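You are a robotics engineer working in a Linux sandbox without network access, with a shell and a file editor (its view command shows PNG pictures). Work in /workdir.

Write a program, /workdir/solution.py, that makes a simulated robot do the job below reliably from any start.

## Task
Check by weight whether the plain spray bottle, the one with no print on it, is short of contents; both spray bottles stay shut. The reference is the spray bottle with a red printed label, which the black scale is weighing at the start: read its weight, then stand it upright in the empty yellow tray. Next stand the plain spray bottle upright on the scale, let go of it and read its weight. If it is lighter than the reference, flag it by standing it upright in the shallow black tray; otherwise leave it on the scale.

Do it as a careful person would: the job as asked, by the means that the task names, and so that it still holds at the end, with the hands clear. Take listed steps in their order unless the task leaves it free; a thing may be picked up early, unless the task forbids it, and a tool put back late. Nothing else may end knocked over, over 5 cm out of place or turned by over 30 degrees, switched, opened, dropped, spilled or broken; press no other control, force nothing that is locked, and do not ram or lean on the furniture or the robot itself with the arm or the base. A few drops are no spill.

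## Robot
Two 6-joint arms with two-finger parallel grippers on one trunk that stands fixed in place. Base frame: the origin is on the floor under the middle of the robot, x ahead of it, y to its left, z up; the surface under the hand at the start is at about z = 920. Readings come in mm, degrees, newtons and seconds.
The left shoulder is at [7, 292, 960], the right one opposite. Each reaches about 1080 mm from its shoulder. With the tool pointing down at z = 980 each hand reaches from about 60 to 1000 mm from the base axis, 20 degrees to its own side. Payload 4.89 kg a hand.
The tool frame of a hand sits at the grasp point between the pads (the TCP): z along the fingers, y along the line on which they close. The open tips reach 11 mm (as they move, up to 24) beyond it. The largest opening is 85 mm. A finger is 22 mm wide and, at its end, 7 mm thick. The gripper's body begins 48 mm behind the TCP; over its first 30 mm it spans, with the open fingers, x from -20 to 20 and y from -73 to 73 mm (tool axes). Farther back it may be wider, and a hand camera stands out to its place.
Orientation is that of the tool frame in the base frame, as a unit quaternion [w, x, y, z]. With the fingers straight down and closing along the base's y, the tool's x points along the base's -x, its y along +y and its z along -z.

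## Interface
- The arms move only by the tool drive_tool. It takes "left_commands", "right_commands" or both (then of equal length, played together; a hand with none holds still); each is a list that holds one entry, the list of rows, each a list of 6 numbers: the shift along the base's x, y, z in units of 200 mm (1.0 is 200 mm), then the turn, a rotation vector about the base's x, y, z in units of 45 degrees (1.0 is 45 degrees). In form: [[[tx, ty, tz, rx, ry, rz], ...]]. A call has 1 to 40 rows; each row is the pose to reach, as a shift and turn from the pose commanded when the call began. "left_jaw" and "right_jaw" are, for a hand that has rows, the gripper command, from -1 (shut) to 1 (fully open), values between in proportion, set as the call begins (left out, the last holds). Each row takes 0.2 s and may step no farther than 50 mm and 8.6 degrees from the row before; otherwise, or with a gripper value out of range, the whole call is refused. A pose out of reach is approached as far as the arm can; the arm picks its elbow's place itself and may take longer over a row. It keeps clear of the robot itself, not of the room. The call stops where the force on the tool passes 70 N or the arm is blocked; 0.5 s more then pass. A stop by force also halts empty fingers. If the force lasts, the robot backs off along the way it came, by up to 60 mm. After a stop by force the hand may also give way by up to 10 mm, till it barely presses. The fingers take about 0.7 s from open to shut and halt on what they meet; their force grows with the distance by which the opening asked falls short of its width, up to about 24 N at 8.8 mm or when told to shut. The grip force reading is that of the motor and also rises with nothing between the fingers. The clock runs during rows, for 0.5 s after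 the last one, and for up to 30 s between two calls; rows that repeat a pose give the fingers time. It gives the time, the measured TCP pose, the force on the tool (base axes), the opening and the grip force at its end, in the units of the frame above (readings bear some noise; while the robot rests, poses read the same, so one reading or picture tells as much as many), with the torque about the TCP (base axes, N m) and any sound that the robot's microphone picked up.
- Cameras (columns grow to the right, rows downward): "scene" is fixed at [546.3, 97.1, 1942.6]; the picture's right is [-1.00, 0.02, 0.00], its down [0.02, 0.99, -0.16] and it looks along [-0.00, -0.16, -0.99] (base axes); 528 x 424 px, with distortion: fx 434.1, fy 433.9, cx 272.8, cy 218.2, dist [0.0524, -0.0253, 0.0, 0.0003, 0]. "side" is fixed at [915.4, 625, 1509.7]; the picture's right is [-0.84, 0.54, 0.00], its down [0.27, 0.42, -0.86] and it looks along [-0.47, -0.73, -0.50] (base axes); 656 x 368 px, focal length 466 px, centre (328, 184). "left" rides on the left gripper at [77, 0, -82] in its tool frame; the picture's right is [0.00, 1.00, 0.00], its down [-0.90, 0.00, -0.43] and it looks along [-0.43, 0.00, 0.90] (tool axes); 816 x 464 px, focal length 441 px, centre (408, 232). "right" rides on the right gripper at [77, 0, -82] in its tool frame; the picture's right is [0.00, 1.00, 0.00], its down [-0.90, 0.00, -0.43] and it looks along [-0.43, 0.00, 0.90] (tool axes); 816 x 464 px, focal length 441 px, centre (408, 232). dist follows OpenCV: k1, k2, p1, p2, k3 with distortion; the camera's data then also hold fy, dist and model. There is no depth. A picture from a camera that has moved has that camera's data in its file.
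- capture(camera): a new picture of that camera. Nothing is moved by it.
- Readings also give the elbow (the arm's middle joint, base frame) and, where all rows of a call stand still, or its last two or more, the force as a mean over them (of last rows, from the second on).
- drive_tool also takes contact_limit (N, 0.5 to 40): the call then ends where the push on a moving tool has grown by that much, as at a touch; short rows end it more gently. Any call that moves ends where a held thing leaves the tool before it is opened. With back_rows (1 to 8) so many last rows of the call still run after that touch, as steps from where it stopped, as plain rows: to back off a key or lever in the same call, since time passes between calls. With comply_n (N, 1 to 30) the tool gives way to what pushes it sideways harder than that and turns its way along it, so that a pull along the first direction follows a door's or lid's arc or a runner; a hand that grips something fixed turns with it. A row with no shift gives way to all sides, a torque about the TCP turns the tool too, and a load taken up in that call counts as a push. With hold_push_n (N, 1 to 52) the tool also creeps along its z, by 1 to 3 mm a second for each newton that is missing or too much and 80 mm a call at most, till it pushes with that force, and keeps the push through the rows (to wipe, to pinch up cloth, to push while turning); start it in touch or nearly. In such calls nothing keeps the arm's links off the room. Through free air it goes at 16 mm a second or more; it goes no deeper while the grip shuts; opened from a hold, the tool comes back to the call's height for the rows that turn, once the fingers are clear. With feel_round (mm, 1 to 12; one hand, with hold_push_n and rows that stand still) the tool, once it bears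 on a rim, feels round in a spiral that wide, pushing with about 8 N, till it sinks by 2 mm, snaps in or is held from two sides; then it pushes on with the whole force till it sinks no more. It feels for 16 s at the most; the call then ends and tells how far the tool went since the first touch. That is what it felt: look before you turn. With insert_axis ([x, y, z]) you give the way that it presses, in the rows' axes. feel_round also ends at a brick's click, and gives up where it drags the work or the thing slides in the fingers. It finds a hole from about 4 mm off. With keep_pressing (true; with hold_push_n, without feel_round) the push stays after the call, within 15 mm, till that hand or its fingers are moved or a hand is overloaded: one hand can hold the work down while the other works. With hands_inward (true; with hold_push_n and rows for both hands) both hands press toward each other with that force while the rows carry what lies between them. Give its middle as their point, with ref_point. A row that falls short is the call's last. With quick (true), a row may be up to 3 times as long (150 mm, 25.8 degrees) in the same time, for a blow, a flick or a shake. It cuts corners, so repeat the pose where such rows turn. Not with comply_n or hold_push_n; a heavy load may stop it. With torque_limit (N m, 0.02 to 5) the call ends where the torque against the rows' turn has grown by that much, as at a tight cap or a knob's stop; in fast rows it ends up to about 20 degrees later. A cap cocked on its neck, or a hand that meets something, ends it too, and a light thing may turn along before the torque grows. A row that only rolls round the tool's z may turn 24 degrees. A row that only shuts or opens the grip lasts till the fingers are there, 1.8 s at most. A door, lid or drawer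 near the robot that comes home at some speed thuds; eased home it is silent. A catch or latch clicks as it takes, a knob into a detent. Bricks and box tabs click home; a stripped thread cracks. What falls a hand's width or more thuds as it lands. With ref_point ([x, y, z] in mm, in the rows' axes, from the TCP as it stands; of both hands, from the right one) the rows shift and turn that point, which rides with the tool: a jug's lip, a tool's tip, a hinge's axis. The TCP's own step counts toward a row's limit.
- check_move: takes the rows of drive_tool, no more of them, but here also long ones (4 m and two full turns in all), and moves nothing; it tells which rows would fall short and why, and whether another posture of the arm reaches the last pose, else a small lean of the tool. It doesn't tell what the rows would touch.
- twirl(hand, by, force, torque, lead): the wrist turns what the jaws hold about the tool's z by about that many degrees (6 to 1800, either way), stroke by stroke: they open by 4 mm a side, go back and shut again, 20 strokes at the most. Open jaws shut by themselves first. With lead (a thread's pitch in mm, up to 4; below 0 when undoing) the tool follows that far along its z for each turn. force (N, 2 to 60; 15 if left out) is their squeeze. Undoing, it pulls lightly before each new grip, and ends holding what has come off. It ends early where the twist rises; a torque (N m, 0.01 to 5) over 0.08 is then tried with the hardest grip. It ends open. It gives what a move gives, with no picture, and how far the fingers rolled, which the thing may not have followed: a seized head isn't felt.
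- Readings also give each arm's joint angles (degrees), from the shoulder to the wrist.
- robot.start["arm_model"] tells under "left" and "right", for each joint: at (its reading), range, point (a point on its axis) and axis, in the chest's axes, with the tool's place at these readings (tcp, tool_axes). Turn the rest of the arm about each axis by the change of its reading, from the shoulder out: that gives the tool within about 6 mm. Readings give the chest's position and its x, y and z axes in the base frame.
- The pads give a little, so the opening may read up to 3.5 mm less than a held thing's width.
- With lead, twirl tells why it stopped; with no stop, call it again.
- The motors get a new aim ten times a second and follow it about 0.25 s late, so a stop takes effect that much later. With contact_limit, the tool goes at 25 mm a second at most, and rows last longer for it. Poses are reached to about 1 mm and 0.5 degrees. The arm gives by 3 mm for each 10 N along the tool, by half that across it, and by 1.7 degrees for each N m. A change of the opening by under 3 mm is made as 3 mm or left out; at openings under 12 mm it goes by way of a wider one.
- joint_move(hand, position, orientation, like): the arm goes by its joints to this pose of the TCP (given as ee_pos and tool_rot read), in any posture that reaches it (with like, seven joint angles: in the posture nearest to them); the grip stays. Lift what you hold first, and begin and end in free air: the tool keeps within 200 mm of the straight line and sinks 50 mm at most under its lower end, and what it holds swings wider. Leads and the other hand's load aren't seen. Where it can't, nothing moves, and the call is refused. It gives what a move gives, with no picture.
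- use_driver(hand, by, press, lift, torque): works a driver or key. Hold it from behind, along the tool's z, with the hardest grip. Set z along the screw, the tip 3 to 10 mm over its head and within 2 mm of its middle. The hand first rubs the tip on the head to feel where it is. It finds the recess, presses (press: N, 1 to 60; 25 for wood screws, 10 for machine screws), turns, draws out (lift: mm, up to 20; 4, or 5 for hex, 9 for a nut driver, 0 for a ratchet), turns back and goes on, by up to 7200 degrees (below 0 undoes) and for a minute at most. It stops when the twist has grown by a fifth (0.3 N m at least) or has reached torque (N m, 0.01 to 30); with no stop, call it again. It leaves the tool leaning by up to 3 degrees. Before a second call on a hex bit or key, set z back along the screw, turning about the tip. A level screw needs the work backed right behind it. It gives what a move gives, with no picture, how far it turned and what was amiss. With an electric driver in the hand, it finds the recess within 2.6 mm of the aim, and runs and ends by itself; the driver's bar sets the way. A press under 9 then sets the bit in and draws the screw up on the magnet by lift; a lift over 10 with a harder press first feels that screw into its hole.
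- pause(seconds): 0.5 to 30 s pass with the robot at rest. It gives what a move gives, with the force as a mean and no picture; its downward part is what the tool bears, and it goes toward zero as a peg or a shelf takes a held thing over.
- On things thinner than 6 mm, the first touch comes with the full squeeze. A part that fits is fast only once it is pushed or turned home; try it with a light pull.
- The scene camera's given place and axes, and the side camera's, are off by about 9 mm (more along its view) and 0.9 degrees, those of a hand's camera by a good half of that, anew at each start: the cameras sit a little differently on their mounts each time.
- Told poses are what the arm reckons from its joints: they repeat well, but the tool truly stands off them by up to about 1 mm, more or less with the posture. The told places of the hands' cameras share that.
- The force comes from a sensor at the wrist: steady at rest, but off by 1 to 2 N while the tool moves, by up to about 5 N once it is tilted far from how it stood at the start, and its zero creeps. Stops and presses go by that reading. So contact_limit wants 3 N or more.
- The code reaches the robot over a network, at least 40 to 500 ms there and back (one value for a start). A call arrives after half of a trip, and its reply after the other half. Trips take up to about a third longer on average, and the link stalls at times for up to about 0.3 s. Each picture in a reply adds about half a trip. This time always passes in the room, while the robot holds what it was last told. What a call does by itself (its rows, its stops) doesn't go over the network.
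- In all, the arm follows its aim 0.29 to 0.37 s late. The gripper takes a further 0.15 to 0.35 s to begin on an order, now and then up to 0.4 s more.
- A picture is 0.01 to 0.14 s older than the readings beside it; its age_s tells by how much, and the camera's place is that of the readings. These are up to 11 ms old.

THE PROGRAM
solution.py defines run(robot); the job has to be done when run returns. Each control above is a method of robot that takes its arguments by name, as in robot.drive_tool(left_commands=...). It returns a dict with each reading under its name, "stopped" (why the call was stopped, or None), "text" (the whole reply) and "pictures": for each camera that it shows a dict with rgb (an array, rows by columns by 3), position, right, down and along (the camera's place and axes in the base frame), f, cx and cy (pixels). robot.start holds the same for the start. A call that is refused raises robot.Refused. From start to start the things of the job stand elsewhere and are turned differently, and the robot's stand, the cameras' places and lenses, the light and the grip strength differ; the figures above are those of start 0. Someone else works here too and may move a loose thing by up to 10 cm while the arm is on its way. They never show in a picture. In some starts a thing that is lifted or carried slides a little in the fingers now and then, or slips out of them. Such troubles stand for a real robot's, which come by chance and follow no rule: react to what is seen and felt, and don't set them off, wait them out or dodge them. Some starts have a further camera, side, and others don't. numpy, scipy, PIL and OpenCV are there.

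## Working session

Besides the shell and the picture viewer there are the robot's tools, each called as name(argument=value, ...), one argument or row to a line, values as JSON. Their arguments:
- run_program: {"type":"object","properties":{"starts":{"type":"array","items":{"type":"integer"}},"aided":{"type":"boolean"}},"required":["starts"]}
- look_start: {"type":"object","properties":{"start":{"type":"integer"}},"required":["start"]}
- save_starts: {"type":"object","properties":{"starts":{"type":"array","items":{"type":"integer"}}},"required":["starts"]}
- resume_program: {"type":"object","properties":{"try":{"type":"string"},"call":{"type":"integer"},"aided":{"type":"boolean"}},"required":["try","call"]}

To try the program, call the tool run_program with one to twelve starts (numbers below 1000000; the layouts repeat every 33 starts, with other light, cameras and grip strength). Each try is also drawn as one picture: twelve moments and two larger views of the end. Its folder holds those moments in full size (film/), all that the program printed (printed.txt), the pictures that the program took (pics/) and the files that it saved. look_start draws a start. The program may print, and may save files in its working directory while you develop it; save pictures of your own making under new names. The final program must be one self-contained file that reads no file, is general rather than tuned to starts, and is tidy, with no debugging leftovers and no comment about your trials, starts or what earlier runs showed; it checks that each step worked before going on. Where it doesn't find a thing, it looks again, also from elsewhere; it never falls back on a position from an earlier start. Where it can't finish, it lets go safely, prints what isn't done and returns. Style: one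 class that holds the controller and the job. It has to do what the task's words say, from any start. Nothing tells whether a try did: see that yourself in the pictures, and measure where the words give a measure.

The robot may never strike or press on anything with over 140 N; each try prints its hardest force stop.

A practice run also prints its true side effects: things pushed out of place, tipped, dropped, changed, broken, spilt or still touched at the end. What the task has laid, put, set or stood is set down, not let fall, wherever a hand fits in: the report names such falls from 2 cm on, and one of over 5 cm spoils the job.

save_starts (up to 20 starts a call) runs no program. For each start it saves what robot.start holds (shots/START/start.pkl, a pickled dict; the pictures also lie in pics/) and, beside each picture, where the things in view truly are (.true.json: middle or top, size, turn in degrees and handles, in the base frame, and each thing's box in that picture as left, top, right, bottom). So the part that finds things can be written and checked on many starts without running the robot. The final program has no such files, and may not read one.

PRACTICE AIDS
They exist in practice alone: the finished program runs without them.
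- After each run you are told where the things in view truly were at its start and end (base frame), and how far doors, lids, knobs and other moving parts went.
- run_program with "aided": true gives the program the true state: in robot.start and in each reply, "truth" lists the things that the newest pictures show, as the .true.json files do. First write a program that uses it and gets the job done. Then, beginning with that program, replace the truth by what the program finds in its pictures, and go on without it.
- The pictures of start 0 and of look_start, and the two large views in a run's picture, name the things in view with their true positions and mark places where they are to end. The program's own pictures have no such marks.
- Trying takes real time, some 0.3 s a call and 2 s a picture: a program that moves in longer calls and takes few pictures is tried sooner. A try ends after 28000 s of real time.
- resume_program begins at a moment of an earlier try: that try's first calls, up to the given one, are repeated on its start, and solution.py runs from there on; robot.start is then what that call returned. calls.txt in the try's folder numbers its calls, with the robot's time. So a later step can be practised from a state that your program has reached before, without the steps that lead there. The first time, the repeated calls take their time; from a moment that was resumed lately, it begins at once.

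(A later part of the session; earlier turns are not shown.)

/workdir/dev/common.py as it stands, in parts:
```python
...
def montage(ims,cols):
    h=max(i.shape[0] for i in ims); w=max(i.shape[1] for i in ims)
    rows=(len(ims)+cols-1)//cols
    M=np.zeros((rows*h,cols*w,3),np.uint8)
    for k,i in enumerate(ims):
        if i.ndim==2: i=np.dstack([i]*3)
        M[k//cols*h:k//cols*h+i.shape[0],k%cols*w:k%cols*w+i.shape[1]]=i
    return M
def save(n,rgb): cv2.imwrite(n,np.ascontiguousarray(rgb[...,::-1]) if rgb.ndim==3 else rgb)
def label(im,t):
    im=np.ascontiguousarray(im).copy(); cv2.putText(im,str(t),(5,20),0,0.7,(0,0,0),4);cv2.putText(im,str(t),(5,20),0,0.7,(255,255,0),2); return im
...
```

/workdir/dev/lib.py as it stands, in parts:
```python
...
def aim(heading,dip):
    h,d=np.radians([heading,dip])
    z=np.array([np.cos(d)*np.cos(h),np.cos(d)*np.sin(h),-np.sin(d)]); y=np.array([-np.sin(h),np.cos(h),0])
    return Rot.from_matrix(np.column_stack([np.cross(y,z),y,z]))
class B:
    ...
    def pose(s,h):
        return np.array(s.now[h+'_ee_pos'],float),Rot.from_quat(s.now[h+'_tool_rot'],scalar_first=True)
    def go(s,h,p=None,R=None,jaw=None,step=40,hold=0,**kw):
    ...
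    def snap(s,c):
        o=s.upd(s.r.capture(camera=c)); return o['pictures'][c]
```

View /workdir/runs/004_start0/film.png

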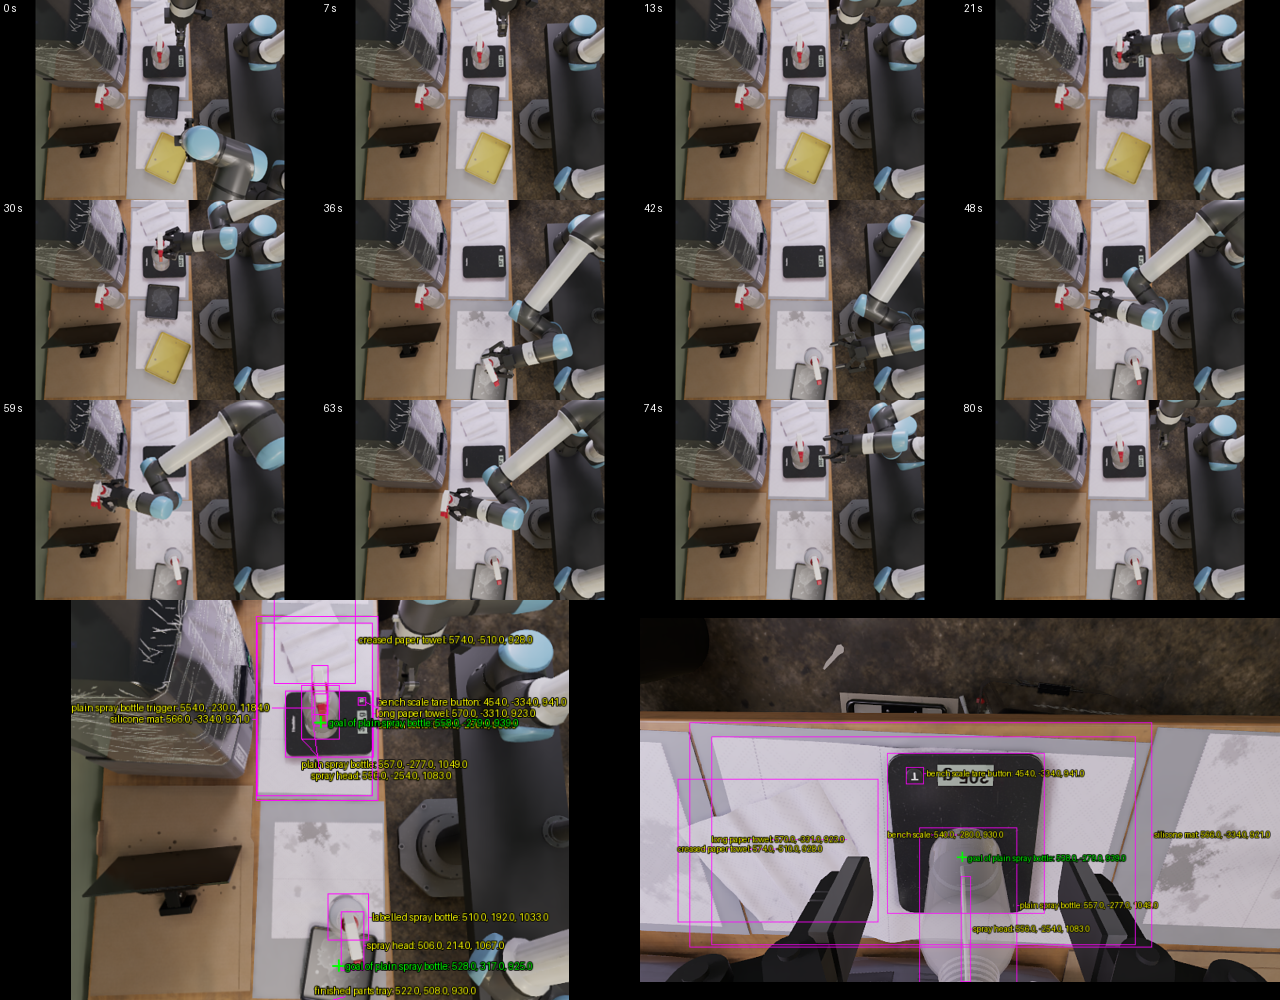

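```bash
cd /workdir/dev; ls ../runs/004_start0/pics/*right.png | xargs -n1 basename | tr '\n' ' '; python3 -c "
from common import *
fs=sorted(glob.glob('../runs/004_start0/pics/*right.png'))
ims=[label(cv2.imread(f)[::-1,::-1,::-1],f[-14:]) for f in fs]
save('m0.png',montage([cv2.resize(ims[i],None,fx=.75,fy=.75,interpolation=cv2.INTER_AREA) for i in [4,5,6,7,10,11,12,13,16]],3))
"
```

```text
000_right.png 010_right.png 013_right.png 016_right.png 021_right.png 023_right.png 028_right.png 032_right.png 039_right.png 045_right.png 050_right.png 052_right.png 057_right.png 062_right.png 068_right.png 071_right.png 074_right.png 
```

View /workdir/dev/m0.png

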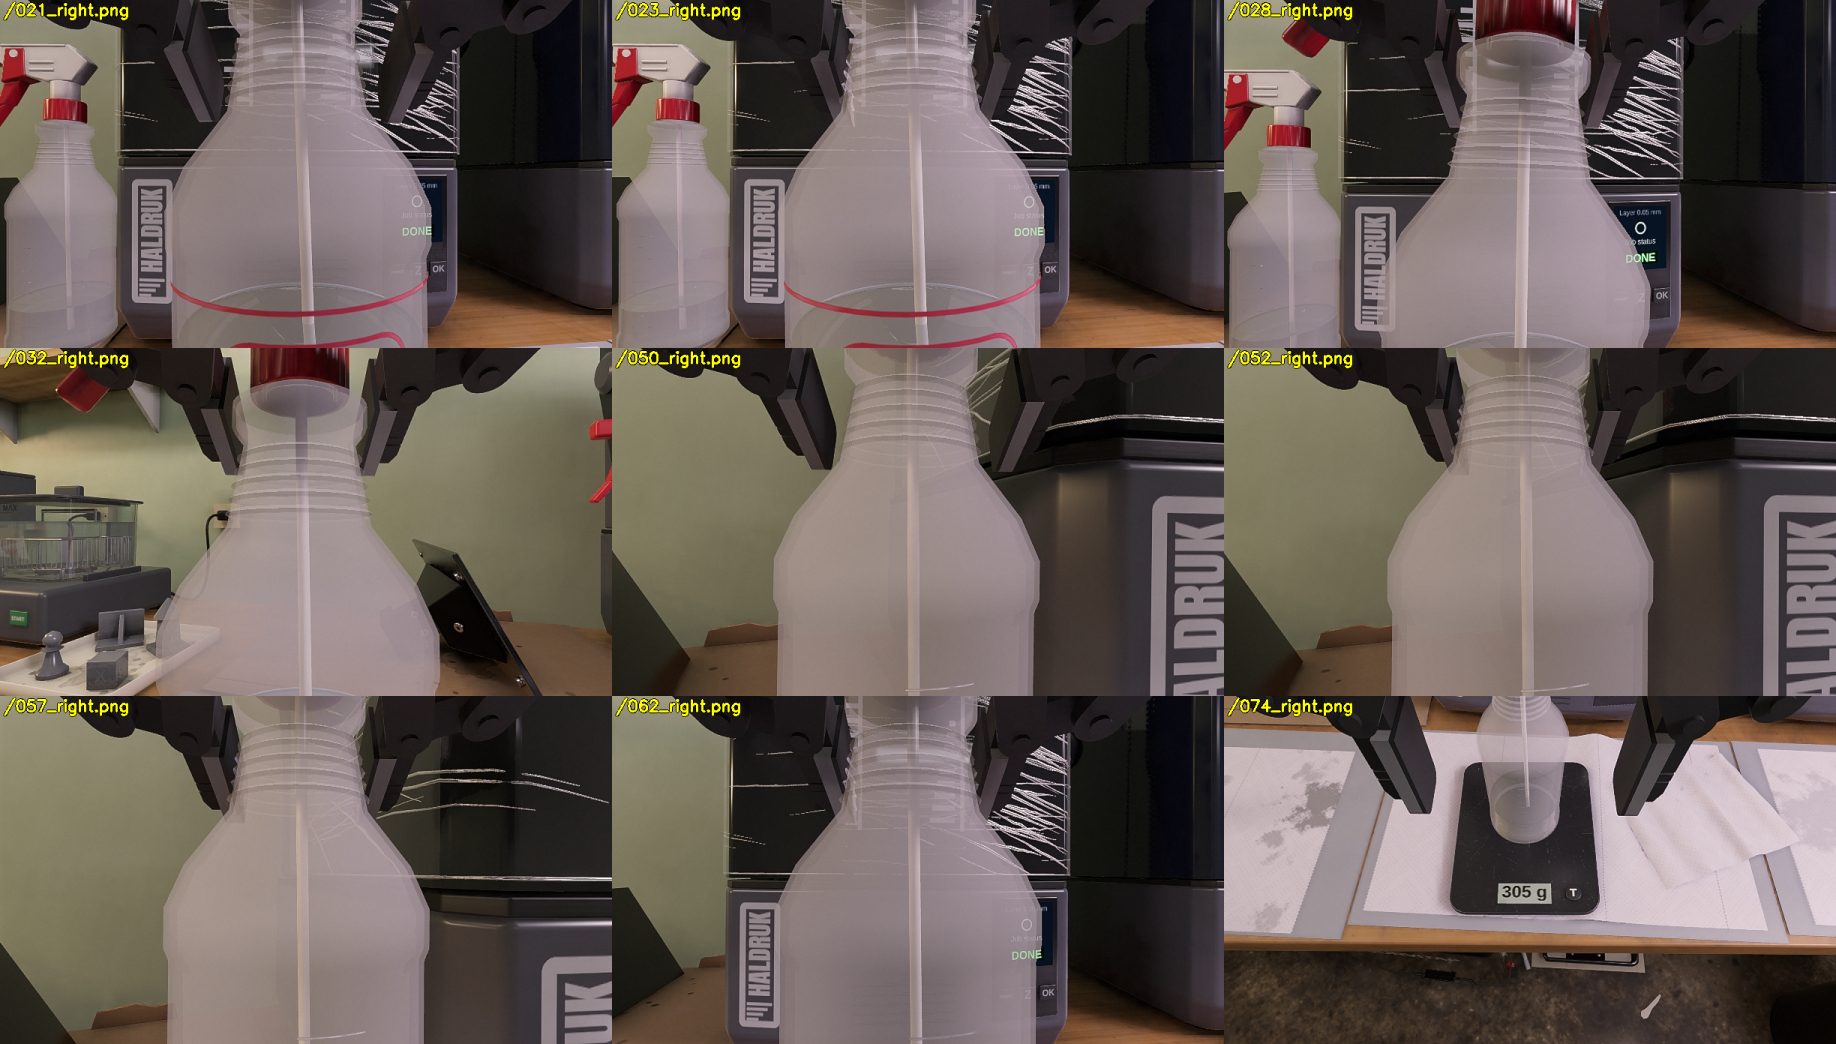

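```bash
cd /workdir; sed -e 's/^        print(h,.*$/        s.last=o/' dev/lib.py > solution.py; cat >> solution.py <<'E'
def jaw(w): return w/85*2-1
def run(robot):
    b=B(robot)
    def T(n,tag=None):
        st=b.last['stopped'] if hasattr(b,'last') else None
        b.snap('scene'); 
        if n not in b.truth: b.snap('side')
        if n not in b.truth: b.snap('left')
        t=b.truth[n]; c=np.array(t.get('centre',t.get('top')))
        p=np.array(b.now['right_ee_pos'])
        if tag: print(tag,'t',b.now['clock'],'tcp',p.round(),'rel',(c-p).round(),'yaw',t.get('yaw'),'tilt',t.get('tilt'),'foot',t.get('foot_top_z')[0],'F',b.now['right_contact_force'],'w',b.now['right_gripper_width'],b.now['right_finger_force'],st and st[:90])
        return c
    for h in ('left','right'):
        p,R=b.pose(h); b.go(h,[p[0],p[1],1310])
    b.go('left',[300,480,1310])
    L=T('labelled spray bottle'); S=T('bench scale pan|top')
    def read():
        b.go('right',[S[0]-160,S[1],1200],aim(0,90)); b.snap('right')
    b.go('right',[S[0]-160,S[1],1310]); read()
    def fwd(h): return np.array([np.cos(np.radians(h)),np.sin(np.radians(h)),0])
    def pick(n,h):
        c=T(n); g=c+[0,0,66]
        b.go('right',g-110*fwd(h)+[0,0,20],aim(h,25.5),jaw=jaw(62))
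        c=T(n,'pre'); g=c+[0,0,66]
        b.go('right',g-70*fwd(h))
        b.go('right',g,contact_limit=6)
        b.go('right',jaw=-1,hold=3); T(n,'grip')
        b.go('right',[g[0],g[1],985+176],step=15); T(n,'lift')
    def place(n,t,h):
        t=T(t); p0,R=b.pose('right'); p1=np.array([t[0],t[1],985+176])
        for k in (1,2):
            b.go('right',p0+(p1-p0)*k/2,aim(h,25.5),step=25); T(n,'carry')
        b.go('right',[t[0],t[1],t[2]+160],contact_limit=4,step=5); T(n,'down')
        b.go('right',jaw=jaw(70),hold=3); 
        p,R=b.pose('right'); b.go('right',p-110*fwd(h)+[0,0,20]); T(n,'left')
    pick('labelled spray bottle',-8)
    place('labelled spray bottle','finished parts tray|top',15)
    P=T('plain spray bottle')
    p,R=b.pose('right'); b.go('right',[p[0]-30,P[1]+40,1150],aim(-10,25.5))
    pick('plain spray bottle',-20)
    p,R=b.pose('right'); b.go('right',p-110*fwd(-20),step=25); T('plain spray bottle','out')
    place('plain spray bottle','bench scale pan|top',-8)
    read()
E
```

```text
(no output)
```

run_program(
  starts=[0,1,4,16,33],
  aided=true,
)

```text
start 0: the program ran to its end; ended at 72 s after 52 calls; force stops 0; side effects: none; picture: runs/005_start0/film.png
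truly, at the start (base frame, mm): labelled spray bottle middle [557.0, -275.0, 1049.0], turned -92.0 degrees; finished parts tray top [532.0, 198.0, 925.0], turned 64.0 degrees; plain spray bottle middle [783.0, -84.0, 1034.0], turned -98.0 degrees; bench scale pan top [558.0, -280.0, 939.0], turned -90.0 degrees; draining tray top [553.0, -72.0, 925.0], turned -96.0 degrees; spray head middle [557.0, -252.0, 1083.0], turned -92.0 degrees; labelled spray bottle trigger middle [558.0, -228.0, 1184.0], turned to -0.0 degrees (shut 0.0, open 20.0); stained paper towel middle [550.0, 113.0, 923.0], its own corners [[421.0, 258.0, 923.0], [410.0, -21.0, 923.0], [679.0, -31.0, 923.0], [688.0, 249.0, 923.0]], 100% lying open; finished parts tray middle [532.0, 198.0, 933.0], turned 64.0 degrees; silicone mat middle [568.0, 153.0, 921.0], its own corners [[420.0, 393.0, 921.0], [404.0, -76.0, 921.0], [716.0, -87.0, 921.0], [732.0, 382.0, 921.0]], 100% lying open; bench scale tare button middle [454.0, -334.0, 941.0], slid to -0.0 (shut 0.0, open 2.0); bench scale middle [540.0, -280.0, 930.0], turned -90.0 degrees; draining tray middle [553.0, -72.0, 932.0], turned -96.0 degrees; long paper towel middle [570.0, -331.0, 923.0], its own corners [[438.0, -94.0, 923.0], [418.0, -557.0, 923.0], [703.0, -568.0, 923.0], [722.0, -106.0, 923.0]], 100% lying open; silicone mat middle [566.0, -334.0, 921.0], its own corners [[421.0, -79.0, 921.0], [403.0, -577.0, 921.0], [711.0, -587.0, 921.0], [728.0, -91.0, 921.0]], 100% lying open; wrapped printer print key middle [723.0, -384.0, 993.0], slid to -0.0 (shut 0.0, open 2.0)
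truly, at the end (base frame, mm): labelled spray bottle middle [533.0, 196.0, 1037.0], turned -69.0 degrees; finished parts tray top [532.0, 198.0, 925.0], turned 64.0 degrees; plain spray bottle middle [554.0, -274.0, 1049.0], turned -87.0 degrees; bench scale pan top [558.0, -279.0, 939.0], turned -90.0 degrees; draining tray top [553.0, -72.0, 925.0], turned -96.0 degrees; spray head middle [553.0, -251.0, 1083.0], turned -87.0 degrees; plain spray bottle trigger middle [552.0, -227.0, 1184.0], turned to -0.0 degrees (shut 0.0, open 20.0); bench scale tare button middle [454.0, -334.0, 941.0], slid to -0.0 (shut 0.0, open 2.0); bench scale middle [540.0, -280.0, 930.0], turned -90.0 degrees; long paper towel middle [570.0, -331.0, 923.0], its own corners [[438.0, -94.0, 923.0], [418.0, -557.0, 923.0], [703.0, -568.0, 923.0], [722.0, -106.0, 923.0]], 100% lying open; silicone mat middle [566.0, -334.0, 921.0], its own corners [[421.0, -79.0, 921.0], [403.0, -577.0, 921.0], [711.0, -587.0, 921.0], [728.0, -91.0, 921.0]], 100% lying open; labelled spray bottle trigger middle [517.0, 237.0, 1172.0], turned to -0.0 degrees (shut 0.0, open 20.0); draining tray middle [553.0, -72.0, 932.0], turned -96.0 degrees; spray head middle [525.0, 217.0, 1071.0], turned -69.0 degrees; creased paper towel middle [574.0, -510.0, 928.0], its own corners [[466.0, -449.0, 923.0], [534.0, -629.0, 929.0], [682.0, -570.0, 923.0], [615.0, -391.0, 931.0]], 97% lying open; hex key middle [500.0, 460.0, 922.0], turned -10.0 degrees
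truly, parts that move: labelled spray bottle trigger turns from 0 (shut) to 20 (open) degrees: -0 at the start, -0 to -0 on the way, -0 at the end; bench scale tare button slides from 0 (shut) to 2 (open) mm: -0 at the start, -0 to -0 on the way, -0 at the end; wrapped printer print key slides from 0 (shut) to 2 (open) mm: -0 at the start, -0 to -0 on the way, -0 at the end; wrapped printer hood turns from 0 (shut) to 84 (open) degrees: -0 at the start, -0 to -0 on the way, -0 at the end; wrapped printer arm key slides from 0 (shut) to 2 (open) mm: -0 at the start, -0 to -0 on the way, -0 at the end; wrapped printer confirm key slides from 0 (shut) to 2 (open) mm: -0 at the start, -0 to -0 on the way, -0 at the end; plain spray bottle trigger turns from 0 (shut) to 20 (open) degrees: -0 at the start, -0 to -0 on the way, -0 at the end
pre t 13.2 tcp [ 448. -260. 1135.] rel [109. -15. -86.] yaw -92.0 tilt 1 foot 938.0 F [-2.1, 0.4, 0.3] w 62.4 0.0 None
grip t 20.8 tcp [ 557. -275. 1114.] rel [ -0.  -1. -65.] yaw -92.0 tilt 1 foot 938.0 F [-2.1, 1.4, 0.1] w 45.2 24.1 None
lift t 22.8 tcp [ 557. -275. 1161.] rel [ -1.  -1. -65.] yaw -92.0 tilt 1 foot 985.0 F [-2.1, 1.0, -5.2] w 45.2 23.3 None
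carry t 26.4 tcp [ 544.  -38. 1161.] rel [ -0.  -2. -65.] yaw -69.0 tilt 1 foot 985.0 F [-2.5, 0.0, -4.1] w 45.2 24.1 None
carry t 29.7 tcp [ 532.  198. 1161.] rel [  1.  -2. -65.] yaw -68.0 tilt 1 foot 985.0 F [-2.2, 1.6, -4.7] w 45.2 23.7 None
down t 33.8 tcp [ 532.  198. 1102.] rel [  0.  -1. -66.] yaw -68.0 tilt 1 foot 927.0 F [-1.7, 0.5, -2.5] w 45.2 23.4 stopped in row 15 (right hand): the force on the tool changed by as much as was asked; the
left t 37.7 tcp [ 426.  169. 1122.] rel [107.  27. -85.] yaw -69.0 tilt 0 foot 927.0 F [-2.0, 1.7, 0.5] w 70.9 0.1 None
pre t 43.6 tcp [ 680.  -47. 1120.] rel [103. -37. -86.] yaw -98.0 tilt 0 foot 924.0 F [-1.4, 0.9, 0.2] w 61.6 0.1 None
grip t 51.0 tcp [ 784.  -84. 1100.] rel [ -0.   0. -66.] yaw -98.0 tilt 0 foot 924.0 F [-0.5, 2.2, 0.2] w 43.9 23.1 None
lift t 53.2 tcp [ 783.  -84. 1161.] rel [ -2.   2. -69.] yaw -99.0 tilt 2 foot 980.0 F [-1.1, 1.1, -2.6] w 42.8 21.1 None
out t 55.5 tcp [ 680.  -47. 1161.] rel [ -2.   3. -69.] yaw -99.0 tilt 2 foot 980.0 F [-1.5, 0.8, -2.5] w 42.8 20.7 None
carry t 58.3 tcp [ 618. -163. 1161.] rel [ -2.   2. -69.] yaw -86.0 tilt 2 foot 981.0 F [-1.6, 1.3, -2.0] w 42.8 20.6 None
carry t 60.9 tcp [ 558. -280. 1161.] rel [ -2.   2. -69.] yaw -86.0 tilt 1 foot 981.0 F [-1.4, 1.1, -1.6] w 42.8 20.7 None
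down t 64.2 tcp [ 559. -280. 1120.] rel [ -3.   1. -69.] yaw -86.0 tilt 1 foot 939.0 F [-1.8, 1.5, -1.7] w 42.8 20.4 stopped in row 11 (right hand): the force on the tool changed by as much as was asked; the
left t 68.3 tcp [ 449. -265. 1139.] rel [105.  -9. -90.] yaw -87.0 tilt 1 foot 938.0 F [-0.7, 1.3, -0.1] w 70.5 0.0 None

start 1: the program crashed; ended at 7 s after 7 calls; force stops 0; side effects: none; picture: runs/005_start1/film.png
truly, at the start (base frame, mm): labelled spray bottle middle [608.0, -176.0, 1049.0], turned -92.0 degrees; finished parts tray top [593.0, 291.0, 925.0], turned -127.0 degrees; plain spray bottle middle [833.0, 16.0, 1034.0], turned -98.0 degrees; draining tray top [624.0, 43.0, 925.0], turned 171.0 degrees; spray head middle [608.0, -153.0, 1083.0], turned -92.0 degrees; labelled spray bottle trigger middle [609.0, -129.0, 1184.0], turned to -0.0 degrees (shut 0.0, open 20.0); bench scale tare button middle [504.0, -235.0, 941.0], slid to -0.0 (shut 0.0, open 2.0); bench scale middle [590.0, -180.0, 930.0], turned -90.0 degrees; finished parts tray middle [593.0, 291.0, 933.0], turned -127.0 degrees; stained paper towel middle [596.0, 206.0, 923.0], its own corners [[465.0, 349.0, 923.0], [459.0, 72.0, 923.0], [728.0, 64.0, 923.0], [734.0, 341.0, 923.0]], 100% lying open; long paper towel middle [620.0, -231.0, 923.0], its own corners [[488.0, 7.0, 923.0], [468.0, -457.0, 923.0], [753.0, -468.0, 923.0], [773.0, -6.0, 923.0]], 100% lying open; silicone mat middle [616.0, -234.0, 921.0], its own corners [[471.0, 21.0, 921.0], [453.0, -477.0, 921.0], [761.0, -487.0, 921.0], [779.0, 9.0, 921.0]], 100% lying open; silicone mat middle [618.0, 253.0, 921.0], its own corners [[470.0, 493.0, 921.0], [454.0, 24.0, 921.0], [766.0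, 13.0, 921.0], [782.0, 482.0, 921.0]], 100% lying open; wrapped printer print key middle [773.0, -284.0, 993.0], slid to -0.0 (shut 0.0, open 2.0); wrapped printer arm key middle [776.0, -305.0, 993.0], slid to -0.0 (shut 0.0, open 2.0); draining tray middle [624.0, 43.0, 932.0], turned 171.0 degrees
truly, at the end (base frame, mm): labelled spray bottle middle [608.0, -176.0, 1049.0], turned -92.0 degrees; finished parts tray top [593.0, 291.0, 925.0], turned -127.0 degrees; plain spray bottle middle [833.0, 16.0, 1034.0], turned -98.0 degrees; draining tray top [624.0, 43.0, 925.0], turned 171.0 degrees; spray head middle [608.0, -153.0, 1083.0], turned -92.0 degrees; labelled spray bottle trigger middle [609.0, -129.0, 1184.0], turned to -0.0 degrees (shut 0.0, open 20.0); wrapped printer hood middle [891.0, -202.0, 1316.0], turned to -0.0 degrees (shut 0.0, open 84.0); bench scale tare button middle [504.0, -235.0, 941.0], slid to -0.0 (shut 0.0, open 2.0); bench scale middle [590.0, -180.0, 930.0], turned -90.0 degrees; spray head middle [836.0, 38.0, 1068.0], turned -98.0 degrees; long paper towel middle [620.0, -231.0, 923.0], its own corners [[488.0, 7.0, 923.0], [468.0, -457.0, 923.0], [753.0, -468.0, 923.0], [773.0, -6.0, 923.0]], 100% lying open; silicone mat middle [616.0, -234.0, 921.0], its own corners [[471.0, 21.0, 921.0], [453.0, -477.0, 921.0], [761.0, -487.0, 921.0], [779.0, 9.0, 921.0]], 100% lying open; plain spray bottle trigger middle [839.0, 60.0, 1169.0], turned to -0.0 degrees (shut 0.0, open 20.0); wrapped printer print key middle [773.0, -284.0, 993.0], slid to -0.0 (shut 0.0, open 2.0); wrapped printer arm key middle [776.0, -305.0, 993.0], slid to -0.0 (shut 0.0, open 2.0); wrapped printer confirm key middle [778.0, -325.0, 993.0], slid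 to -0.0 (shut 0.0, open 2.0)
truly, parts that move: labelled spray bottle trigger turns from 0 (shut) to 20 (open) degrees: -0 at the start, -0 to -0 on the way, -0 at the end; bench scale tare button slides from 0 (shut) to 2 (open) mm: -0 at the start, -0 to -0 on the way, -0 at the end; wrapped printer print key slides from 0 (shut) to 2 (open) mm: -0 at the start, -0 to -0 on the way, -0 at the end; wrapped printer arm key slides from 0 (shut) to 2 (open) mm: -0 at the start, -0 to -0 on the way, -0 at the end; wrapped printer hood turns from 0 (shut) to 84 (open) degrees: -0 at the start, -0 to -0 on the way, -0 at the end; plain spray bottle trigger turns from 0 (shut) to 20 (open) degrees: -0 at the start, -0 to -0 on the way, -0 at the end; wrapped printer confirm key slides from 0 (shut) to 2 (open) mm: -0 at the start, -0 to -0 on the way, -0 at the end
Traceback (most recent call last):
  File "solution.py", line 49, in run
    L=T('labelled spray bottle'); S=T('bench scale pan|top')
                                    ~^^^^^^^^^^^^^^^^^^^^^^^
  File "solution.py", line 42, in T
    t=b.truth[n]; c=np.array(t.get('centre',t.get('top')))
      ~~~~~~~^^^
KeyError: 'bench scale pan|top'

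start 4: the program ran to its end; ended at 59 s after 52 calls; force stops 0; side effects: none; picture: runs/005_start4/film.png
truly, at the start (base frame, mm): labelled spray bottle middle [558.0, -126.0, 1049.0], turned -92.0 degrees; finished parts tray top [521.0, 335.0, 925.0], turned -102.0 degrees; plain spray bottle middle [783.0, 66.0, 1034.0], turned -98.0 degrees; bench scale pan top [558.0, -130.0, 939.0], turned -90.0 degrees; draining tray top [505.0, 123.0, 925.0], turned 87.0 degrees; spray head middle [558.0, -103.0, 1083.0], turned -92.0 degrees; labelled spray bottle trigger middle [559.0, -79.0, 1184.0], turned to -0.0 degrees (shut 0.0, open 20.0); bench scale tare button middle [454.0, -185.0, 941.0], slid to -0.0 (shut 0.0, open 2.0); bench scale middle [540.0, -130.0, 930.0], turned -90.0 degrees; long paper towel middle [570.0, -182.0, 923.0], its own corners [[438.0, 56.0, 922.0], [418.0, -407.0, 923.0], [703.0, -418.0, 923.0], [722.0, 44.0, 923.0]], 100% lying open; silicone mat middle [566.0, -184.0, 921.0], its own corners [[421.0, 70.0, 921.0], [403.0, -427.0, 921.0], [711.0, -438.0, 921.0], [729.0, 59.0, 921.0]], 100% lying open; wrapped printer print key middle [723.0, -234.0, 993.0], slid to -0.0 (shut 0.0, open 2.0); finished parts tray middle [521.0, 335.0, 933.0], turned -102.0 degrees; stained paper towel middle [554.0, 262.0, 923.0], its own corners [[423.0, 404.0, 923.0], [412.0, 138.0, 923.0], [681.0, 116.0, 923.0], [692.0, 396.0, 923.0]], 100% lying open; wrapped printer arm key middle [726.0, -255.0, 993.0], slid to -0.0 (shut 0.0, open 2.0); draining tray middle [505.0, 123.0, 932.0], turned 87.0 degrees
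truly, at the end (base frame, mm): labelled spray bottle middle [522.0, 333.0, 1037.0], turned -69.0 degrees; finished parts tray top [521.0, 335.0, 925.0], turned -102.0 degrees; plain spray bottle middle [557.0, -128.0, 1049.0], turned -86.0 degrees; bench scale pan top [558.0, -130.0, 939.0], turned -90.0 degrees; draining tray top [505.0, 123.0, 925.0], turned 87.0 degrees; spray head middle [555.0, -105.0, 1083.0], turned -86.0 degrees; plain spray bottle trigger middle [554.0, -81.0, 1184.0], turned to -0.0 degrees (shut 0.0, open 20.0); labelled spray bottle trigger middle [506.0, 375.0, 1172.0], turned to -0.0 degrees (shut 0.0, open 20.0); bench scale tare button middle [454.0, -185.0, 941.0], slid to -0.0 (shut 0.0, open 2.0); spray head middle [513.0, 354.0, 1071.0], turned -69.0 degrees; bench scale middle [540.0, -130.0, 930.0], turned -90.0 degrees; long paper towel middle [570.0, -181.0, 923.0], its own corners [[438.0, 56.0, 922.0], [418.0, -407.0, 923.0], [703.0, -418.0, 923.0], [722.0, 44.0, 923.0]], 100% lying open; silicone mat middle [566.0, -184.0, 921.0], its own corners [[421.0, 70.0, 921.0], [403.0, -427.0, 921.0], [711.0, -438.0, 921.0], [729.0, 59.0, 921.0]], 100% lying open; draining tray middle [505.0, 123.0, 932.0], turned 87.0 degrees; creased paper towel middle [574.0, -363.0, 928.0], its own corners [[469.0, -297.0, 923.0], [529.0, -480.0, 929.0], [679.0, -427.0, 923.0], [621.0, -248.0, 930.0]], 96% lying open
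truly, parts that move: labelled spray bottle trigger turns from 0 (shut) to 20 (open) degrees: -0 at the start, -0 to -0 on the way, -0 at the end; bench scale tare button slides from 0 (shut) to 2 (open) mm: -0 at the start, -0 to -0 on the way, -0 at the end; wrapped printer print key slides from 0 (shut) to 2 (open) mm: -0 at the start, -0 to -0 on the way, -0 at the end; wrapped printer arm key slides from 0 (shut) to 2 (open) mm: -0 at the start, -0 to -0 on the way, -0 at the end; wrapped printer confirm key slides from 0 (shut) to 2 (open) mm: -0 at the start, -0 to -0 on the way, -0 at the end; wrapped printer hood turns from 0 (shut) to 84 (open) degrees: -0 at the start, -0 to -0 on the way, -0 at the end; plain spray bottle trigger turns from 0 (shut) to 20 (open) degrees: -0 at the start, -0 to -0 on the way, -0 at the end
pre t 10.1 tcp [ 449. -110. 1136.] rel [109. -16. -87.] yaw -92.0 tilt 1 foot 938.0 F [-2.0, 0.7, 0.7] w 62.3 0.1 None
grip t 16.9 tcp [ 557. -126. 1115.] rel [  1.  -1. -66.] yaw -92.0 tilt 1 foot 938.0 F [-2.0, 1.4, 0.6] w 45.2 33.4 None
lift t 18.5 tcp [ 558. -126. 1161.] rel [ -0.  -0. -66.] yaw -92.0 tilt 1 foot 984.0 F [-1.5, 0.3, -4.8] w 45.2 34.0 None
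carry t 21.3 tcp [ 540.  105. 1161.] rel [ -1.   0. -66.] yaw -69.0 tilt 1 foot 984.0 F [-1.8, -0.2, -3.2] w 45.2 34.0 None
carry t 24.1 tcp [ 521.  335. 1160.] rel [  0.  -0. -66.] yaw -69.0 tilt 1 foot 983.0 F [-1.8, 0.1, -3.7] w 45.2 33.9 None
down t 27.7 tcp [ 521.  335. 1103.] rel [ -0.   0. -66.] yaw -69.0 tilt 1 foot 926.0 F [-1.6, 1.0, -0.3] w 45.2 33.3 stopped in row 15 (right hand): the force on the tool changed by as much as was asked; the
left t 31.1 tcp [ 416.  306. 1123.] rel [106.  26. -86.] yaw -69.0 tilt 0 foot 927.0 F [-1.1, 0.6, 1.3] w 70.7 0.1 None
pre t 35.3 tcp [ 679.  103. 1120.] rel [104. -37. -86.] yaw -98.0 tilt 0 foot 924.0 F [-2.5, 0.4, 0.4] w 61.6 0.1 None
grip t 42.1 tcp [ 783.   66. 1102.] rel [  0.   0. -68.] yaw -98.0 tilt 0 foot 924.0 F [-1.9, 0.2, 2.4] w 44.1 33.2 None
lift t 43.7 tcp [ 783.   67. 1160.] rel [ -0.   0. -68.] yaw -98.0 tilt 1 foot 981.0 F [-2.0, 0.7, -1.9] w 44.1 33.5 None
out t 45.4 tcp [ 680.  104. 1160.] rel [ -2.   0. -68.] yaw -98.0 tilt 1 foot 981.0 F [-1.0, 0.6, -2.0] w 44.1 33.4 None
carry t 47.5 tcp [ 618.  -13. 1160.] rel [ -0.   0. -67.] yaw -86.0 tilt 1 foot 982.0 F [-1.5, 1.7, -1.3] w 44.1 32.8 None
carry t 49.5 tcp [ 558. -130. 1161.] rel [ -0.   0. -67.] yaw -86.0 tilt 1 foot 983.0 F [-1.6, 0.8, -1.6] w 44.1 33.3 None
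down t 52.5 tcp [ 558. -130. 1117.] rel [ -1.  -0. -67.] yaw -86.0 tilt 1 foot 939.0 F [-2.0, 1.3, 1.0] w 44.1 32.7 stopped in row 12 (right hand): the force on the tool changed by as much as was asked; the
left t 55.8 tcp [ 449. -114. 1136.] rel [108. -14. -88.] yaw -86.0 tilt 1 foot 938.0 F [-1.7, 1.1, 1.0] w 70.3 0.1 None

start 16: the program ran to its end; ended at 85 s after 52 calls; force stops 0; side effects: none; picture: runs/005_start16/film.png
truly, at the start (base frame, mm): labelled spray bottle middle [608.0, -228.0, 1049.0], turned -90.0 degrees; finished parts tray top [632.0, 294.0, 925.0], turned -160.0 degrees; plain spray bottle middle [833.0, -34.0, 1034.0], turned -98.0 degrees; bench scale pan top [608.0, -230.0, 939.0], turned -90.0 degrees; draining tray top [641.0, -42.0, 925.0], turned 13.0 degrees; spray head middle [608.0, -205.0, 1083.0], turned -90.0 degrees; labelled spray bottle trigger middle [608.0, -181.0, 1184.0], turned to -0.0 degrees (shut 0.0, open 20.0); bench scale tare button middle [504.0, -284.0, 941.0], slid to -0.0 (shut 0.0, open 2.0); bench scale middle [590.0, -230.0, 930.0], turned -90.0 degrees; stained paper towel middle [602.0, 160.0, 923.0], its own corners [[475.0, 307.0, 923.0], [460.0, 27.0, 923.0], [729.0, 13.0, 923.0], [744.0, 292.0, 922.0]], 100% lying open; long paper towel middle [620.0, -281.0, 923.0], its own corners [[488.0, -43.0, 923.0], [468.0, -507.0, 923.0], [752.0, -518.0, 923.0], [773.0, -56.0, 923.0]], 100% lying open; silicone mat middle [616.0, -284.0, 921.0], its own corners [[471.0, -29.0, 921.0], [453.0, -527.0, 921.0], [761.0, -537.0, 921.0], [779.0, -40.0, 921.0]], 100% lying open; silicone mat middle [618.0, 203.0, 921.0], its own corners [[470.0, 443.0, 921.0], [454.0, -27.0,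 921.0], [766.0, -37.0, 921.0], [781.0, 432.0, 921.0]], 100% lying open; draining tray middle [641.0, -42.0, 932.0], turned 13.0 degrees; finished parts tray middle [632.0, 294.0, 933.0], turned -160.0 degrees; wrapped printer print key middle [773.0, -334.0, 993.0], slid to -0.0 (shut 0.0, open 2.0)
truly, at the end (base frame, mm): labelled spray bottle middle [632.0, 292.0, 1037.0], turned -68.0 degrees; finished parts tray top [632.0, 294.0, 925.0], turned -160.0 degrees; plain spray bottle middle [608.0, -231.0, 1049.0], turned -85.0 degrees; bench scale pan top [608.0, -230.0, 939.0], turned -90.0 degrees; draining tray top [641.0, -42.0, 925.0], turned 13.0 degrees; spray head middle [606.0, -208.0, 1083.0], turned -85.0 degrees; plain spray bottle trigger middle [604.0, -184.0, 1184.0], turned to -0.0 degrees (shut 0.0, open 20.0); bench scale tare button middle [504.0, -284.0, 941.0], slid to -0.0 (shut 0.0, open 2.0); bench scale middle [590.0, -230.0, 930.0], turned -90.0 degrees; silicone mat middle [616.0, -284.0, 921.0], its own corners [[471.0, -29.0, 921.0], [453.0, -527.0, 921.0], [761.0, -537.0, 921.0], [779.0, -40.0, 921.0]], 100% lying open; long paper towel middle [620.0, -281.0, 923.0], its own corners [[488.0, -43.0, 923.0], [468.0, -507.0, 923.0], [752.0, -519.0, 923.0], [773.0, -56.0, 923.0]], 100% lying open; labelled spray bottle trigger middle [615.0, 334.0, 1172.0], turned to -0.0 degrees (shut 0.0, open 20.0); draining tray middle [641.0, -42.0, 932.0], turned 13.0 degrees; spray head middle [623.0, 313.0, 1071.0], turned -68.0 degrees; creased paper towel middle [625.0, -462.0, 928.0], its own corners [[520.0, -396.0, 923.0], [578.0, -579.0, 929.0], [729.0, -527.0, 923.0], [672.0, -348.0, 925.0]], 95% lying open
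truly, parts that move: labelled spray bottle trigger turns from 0 (shut) to 20 (open) degrees: -0 at the start, -0 to -0 on the way, -0 at the end; bench scale tare button slides from 0 (shut) to 2 (open) mm: -0 at the start, -0 to -0 on the way, -0 at the end; wrapped printer print key slides from 0 (shut) to 2 (open) mm: -0 at the start, -0 to -0 on the way, -0 at the end; wrapped printer arm key slides from 0 (shut) to 2 (open) mm: -0 at the start, -0 to -0 on the way, -0 at the end; wrapped printer confirm key slides from 0 (shut) to 2 (open) mm: -0 at the start, -0 to -0 on the way, -0 at the end; wrapped printer hood turns from 0 (shut) to 84 (open) degrees: -0 at the start, -0 to -0 on the way, -0 at the end; plain spray bottle trigger turns from 0 (shut) to 20 (open) degrees: -0 at the start, -0 to -0 on the way, -0 at the end
pre t 15.1 tcp [ 500. -212. 1136.] rel [108. -16. -87.] yaw -90.0 tilt 1 foot 938.0 F [0.8, -0.6, 1.4] w 62.1 0.1 None
grip t 23.6 tcp [ 608. -228. 1115.] rel [  0.  -1. -66.] yaw -91.0 tilt 1 foot 938.0 F [0.3, 0.6, 1.7] w 45.2 30.1 None
lift t 26.2 tcp [ 608. -228. 1161.] rel [ -0.  -1. -66.] yaw -91.0 tilt 1 foot 983.0 F [0.9, 0.0, -4.3] w 45.2 29.4 None
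carry t 31.0 tcp [ 620.   34. 1161.] rel [ -0.  -2. -67.] yaw -68.0 tilt 1 foot 983.0 F [0.6, 1.0, -3.6] w 45.2 29.1 None
carry t 34.9 tcp [ 632.  294. 1161.] rel [  0.  -2. -67.] yaw -68.0 tilt 1 foot 983.0 F [0.5, -0.1, -4.1] w 45.2 28.9 None
down t 39.7 tcp [ 632.  294. 1104.] rel [ -0.  -1. -67.] yaw -68.0 tilt 1 foot 926.0 F [0.8, 0.1, -1.7] w 45.2 29.6 stopped in row 14 (right hand): the force on the tool changed by as much as was asked; the
left t 44.5 tcp [ 526.  265. 1123.] rel [106.  27. -86.] yaw -68.0 tilt 0 foot 926.0 F [0.4, 0.1, 0.8] w 70.8 0.1 None
pre t 51.2 tcp [ 730.    3. 1120.] rel [103. -37. -86.] yaw -98.0 tilt 0 foot 924.0 F [0.1, -0.5, 1.6] w 61.5 0.0 None
grip t 59.5 tcp [ 833.  -35. 1102.] rel [ -0.  -0. -68.] yaw -98.0 tilt 0 foot 924.0 F [1.0, -0.9, 4.5] w 44.1 29.4 None
lift t 62.2 tcp [ 833.  -34. 1158.] rel [ -1.  -0. -68.] yaw -98.0 tilt 1 foot 981.0 F [0.3, -0.3, -1.4] w 44.1 29.9 None
out t 64.9 tcp [ 730.    4. 1159.] rel [  0.  -0. -68.] yaw -98.0 tilt 0 foot 980.0 F [0.7, -1.4, -1.4] w 44.1 29.0 None
carry t 68.7 tcp [ 668. -112. 1160.] rel [ -0.  -0. -68.] yaw -85.0 tilt 1 foot 981.0 F [0.8, 0.1, -0.9] w 44.1 29.2 None
carry t 71.7 tcp [ 608. -230. 1161.] rel [ -0.  -1. -68.] yaw -85.0 tilt 1 foot 983.0 F [0.6, 0.1, -1.4] w 44.1 29.6 None
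down t 75.6 tcp [ 608. -231. 1117.] rel [ -0.  -0. -68.] yaw -85.0 tilt 1 foot 939.0 F [0.7, 0.3, 1.1] w 44.1 30.0 stopped in row 11 (right hand): the force on the tool changed by as much as was asked; the
left t 80.3 tcp [ 499. -215. 1137.] rel [109. -16. -88.] yaw -85.0 tilt 1 foot 938.0 F [0.6, -0.1, 1.3] w 70.5 0.1 None

start 33: the program ran to its end; ended at 60 s after 52 calls; force stops 0; side effects: none; picture: runs/005_start33/film.png
truly, at the start (base frame, mm): labelled spray bottle middle [557.0, -275.0, 1049.0], turned -92.0 degrees; finished parts tray top [532.0, 198.0, 925.0], turned 64.0 degrees; plain spray bottle middle [783.0, -84.0, 1034.0], turned -98.0 degrees; bench scale pan top [558.0, -280.0, 939.0], turned -90.0 degrees; draining tray top [553.0, -72.0, 925.0], turned -96.0 degrees; spray head middle [557.0, -252.0, 1083.0], turned -92.0 degrees; labelled spray bottle trigger middle [558.0, -228.0, 1184.0], turned to -0.0 degrees (shut 0.0, open 20.0); bench scale tare button middle [454.0, -334.0, 941.0], slid to -0.0 (shut 0.0, open 2.0); stained paper towel middle [550.0, 113.0, 923.0], its own corners [[421.0, 258.0, 923.0], [410.0, -21.0, 923.0], [679.0, -31.0, 923.0], [688.0, 249.0, 923.0]], 100% lying open; finished parts tray middle [532.0, 198.0, 933.0], turned 64.0 degrees; bench scale middle [540.0, -280.0, 930.0], turned -90.0 degrees; silicone mat middle [568.0, 153.0, 921.0], its own corners [[420.0, 393.0, 921.0], [404.0, -76.0, 921.0], [716.0, -87.0, 921.0], [732.0, 382.0, 921.0]], 100% lying open; draining tray middle [553.0, -72.0, 932.0], turned -96.0 degrees; long paper towel middle [570.0, -331.0, 923.0], its own corners [[438.0, -94.0, 923.0], [418.0, -557.0, 923.0], [703.0, -568.0, 923.0], [722.0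, -106.0, 923.0]], 100% lying open; silicone mat middle [566.0, -334.0, 921.0], its own corners [[421.0, -79.0, 921.0], [403.0, -577.0, 921.0], [711.0, -587.0, 921.0], [728.0, -91.0, 921.0]], 100% lying open; plain spray bottle trigger middle [789.0, -40.0, 1169.0], turned to -0.0 degrees (shut 0.0, open 20.0)
truly, at the end (base frame, mm): labelled spray bottle middle [531.0, 200.0, 1037.0], turned -68.0 degrees; finished parts tray top [532.0, 197.0, 925.0], turned 64.0 degrees; plain spray bottle middle [557.0, -279.0, 1049.0], turned -86.0 degrees; bench scale pan top [558.0, -280.0, 939.0], turned -90.0 degrees; draining tray top [553.0, -72.0, 925.0], turned -96.0 degrees; spray head middle [556.0, -256.0, 1083.0], turned -86.0 degrees; plain spray bottle trigger middle [554.0, -232.0, 1184.0], turned to -0.0 degrees (shut 0.0, open 20.0); bench scale tare button middle [454.0, -334.0, 941.0], slid to -0.0 (shut 0.0, open 2.0); bench scale middle [540.0, -280.0, 930.0], turned -90.0 degrees; long paper towel middle [570.0, -331.0, 923.0], its own corners [[438.0, -94.0, 923.0], [418.0, -557.0, 923.0], [703.0, -567.0, 923.0], [722.0, -106.0, 923.0]], 100% lying open; silicone mat middle [566.0, -334.0, 921.0], its own corners [[421.0, -79.0, 921.0], [403.0, -577.0, 921.0], [711.0, -587.0, 921.0], [728.0, -91.0, 921.0]], 100% lying open; labelled spray bottle trigger middle [514.0, 242.0, 1172.0], turned to -0.0 degrees (shut 0.0, open 20.0); spray head middle [522.0, 221.0, 1071.0], turned -68.0 degrees; draining tray middle [553.0, -72.0, 932.0], turned -96.0 degrees; creased paper towel middle [574.0, -510.0, 928.0], its own corners [[466.0, -449.0, 923.0], [534.0, -629.0, 929.0], [682.0, -570.0, 923.0], [615.0, -392.0, 931.0]], 97% lying open; hex key middle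 [500.0, 460.0, 922.0], turned -10.0 degrees
truly, parts that move: labelled spray bottle trigger turns from 0 (shut) to 20 (open) degrees: -0 at the start, -0 to -0 on the way, -0 at the end; bench scale tare button slides from 0 (shut) to 2 (open) mm: -0 at the start, -0 to -0 on the way, -0 at the end; plain spray bottle trigger turns from 0 (shut) to 20 (open) degrees: -0 at the start, -0 to -0 on the way, -0 at the end; wrapped printer hood turns from 0 (shut) to 84 (open) degrees: -0 at the start, -0 to -0 on the way, -0 at the end; wrapped printer print key slides from 0 (shut) to 2 (open) mm: -0 at the start, -0 to -0 on the way, -0 at the end; wrapped printer arm key slides from 0 (shut) to 2 (open) mm: -0 at the start, -0 to -0 on the way, -0 at the end; wrapped printer confirm key slides from 0 (shut) to 2 (open) mm: -0 at the start, -0 to -0 on the way, -0 at the end
pre t 10.3 tcp [ 448. -260. 1135.] rel [109. -15. -86.] yaw -92.0 tilt 1 foot 938.0 F [-0.2, -1.5, 0.3] w 62.1 0.0 None
grip t 17.2 tcp [ 557. -275. 1115.] rel [ -0.  -0. -66.] yaw -92.0 tilt 1 foot 938.0 F [-0.7, -1.6, 0.0] w 45.2 19.8 None
lift t 19.5 tcp [ 556. -275. 1161.] rel [ -0.   2. -94.] yaw -91.0 tilt 1 foot 956.0 F [-0.2, -0.6, -5.2] w 44.4 19.5 None
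carry t 22.4 tcp [ 544.  -38. 1161.] rel [ -2.   1. -94.] yaw -68.0 tilt 1 foot 957.0 F [-0.5, -1.8, -5.1] w 44.4 20.2 None
carry t 25.3 tcp [ 532.  198. 1161.] rel [ -2.   1. -94.] yaw -68.0 tilt 1 foot 957.0 F [-0.1, -1.3, -5.4] w 44.4 19.9 None
down t 27.7 tcp [ 532.  198. 1131.] rel [ -2.   1. -94.] yaw -68.0 tilt 1 foot 927.0 F [0.4, 0.8, -3.4] w 44.4 20.0 stopped in row 9 (right hand): the force on the tool changed by as much as was asked; the 
left t 31.2 tcp [ 426.  170. 1151.] rel [ 105.   30. -114.] yaw -68.0 tilt 0 foot 927.0 F [1.1, -0.6, -0.2] w 69.9 0.1 None
pre t 36.1 tcp [ 680.  -47. 1120.] rel [103. -37. -86.] yaw -98.0 tilt 0 foot 924.0 F [-0.3, -1.6, 1.2] w 62.1 0.0 None
grip t 43.0 tcp [ 783.  -84. 1101.] rel [ -0.   0. -67.] yaw -98.0 tilt 0 foot 924.0 F [0.3, -1.3, 3.2] w 45.2 19.4 None
lift t 44.8 tcp [ 783.  -84. 1160.] rel [ -1.   0. -68.] yaw -98.0 tilt 1 foot 981.0 F [-0.3, -0.7, -2.0] w 44.1 17.1 None
out t 46.6 tcp [ 680.  -46. 1160.] rel [ -0.   0. -67.] yaw -98.0 tilt 1 foot 982.0 F [0.1, -1.8, -1.6] w 44.1 17.6 None
carry t 48.8 tcp [ 618. -163. 1160.] rel [ -2.   0. -68.] yaw -85.0 tilt 1 foot 982.0 F [0.5, -0.3, -2.8] w 44.1 17.3 None
carry t 50.8 tcp [ 558. -280. 1161.] rel [  0.   1. -68.] yaw -86.0 tilt 1 foot 983.0 F [0.4, -0.2, -2.3] w 44.1 16.8 None
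down t 53.8 tcp [ 558. -280. 1117.] rel [ -0.   0. -67.] yaw -86.0 tilt 1 foot 939.0 F [0.2, -0.4, -1.5] w 44.1 17.6 stopped in row 12 (right hand): the force on the tool changed by as much as was asked; the
left t 57.3 tcp [ 449. -265. 1137.] rel [108. -14. -88.] yaw -86.0 tilt 1 foot 939.0 F [0.4, -0.7, 0.5] w 70.8 0.0 None
```

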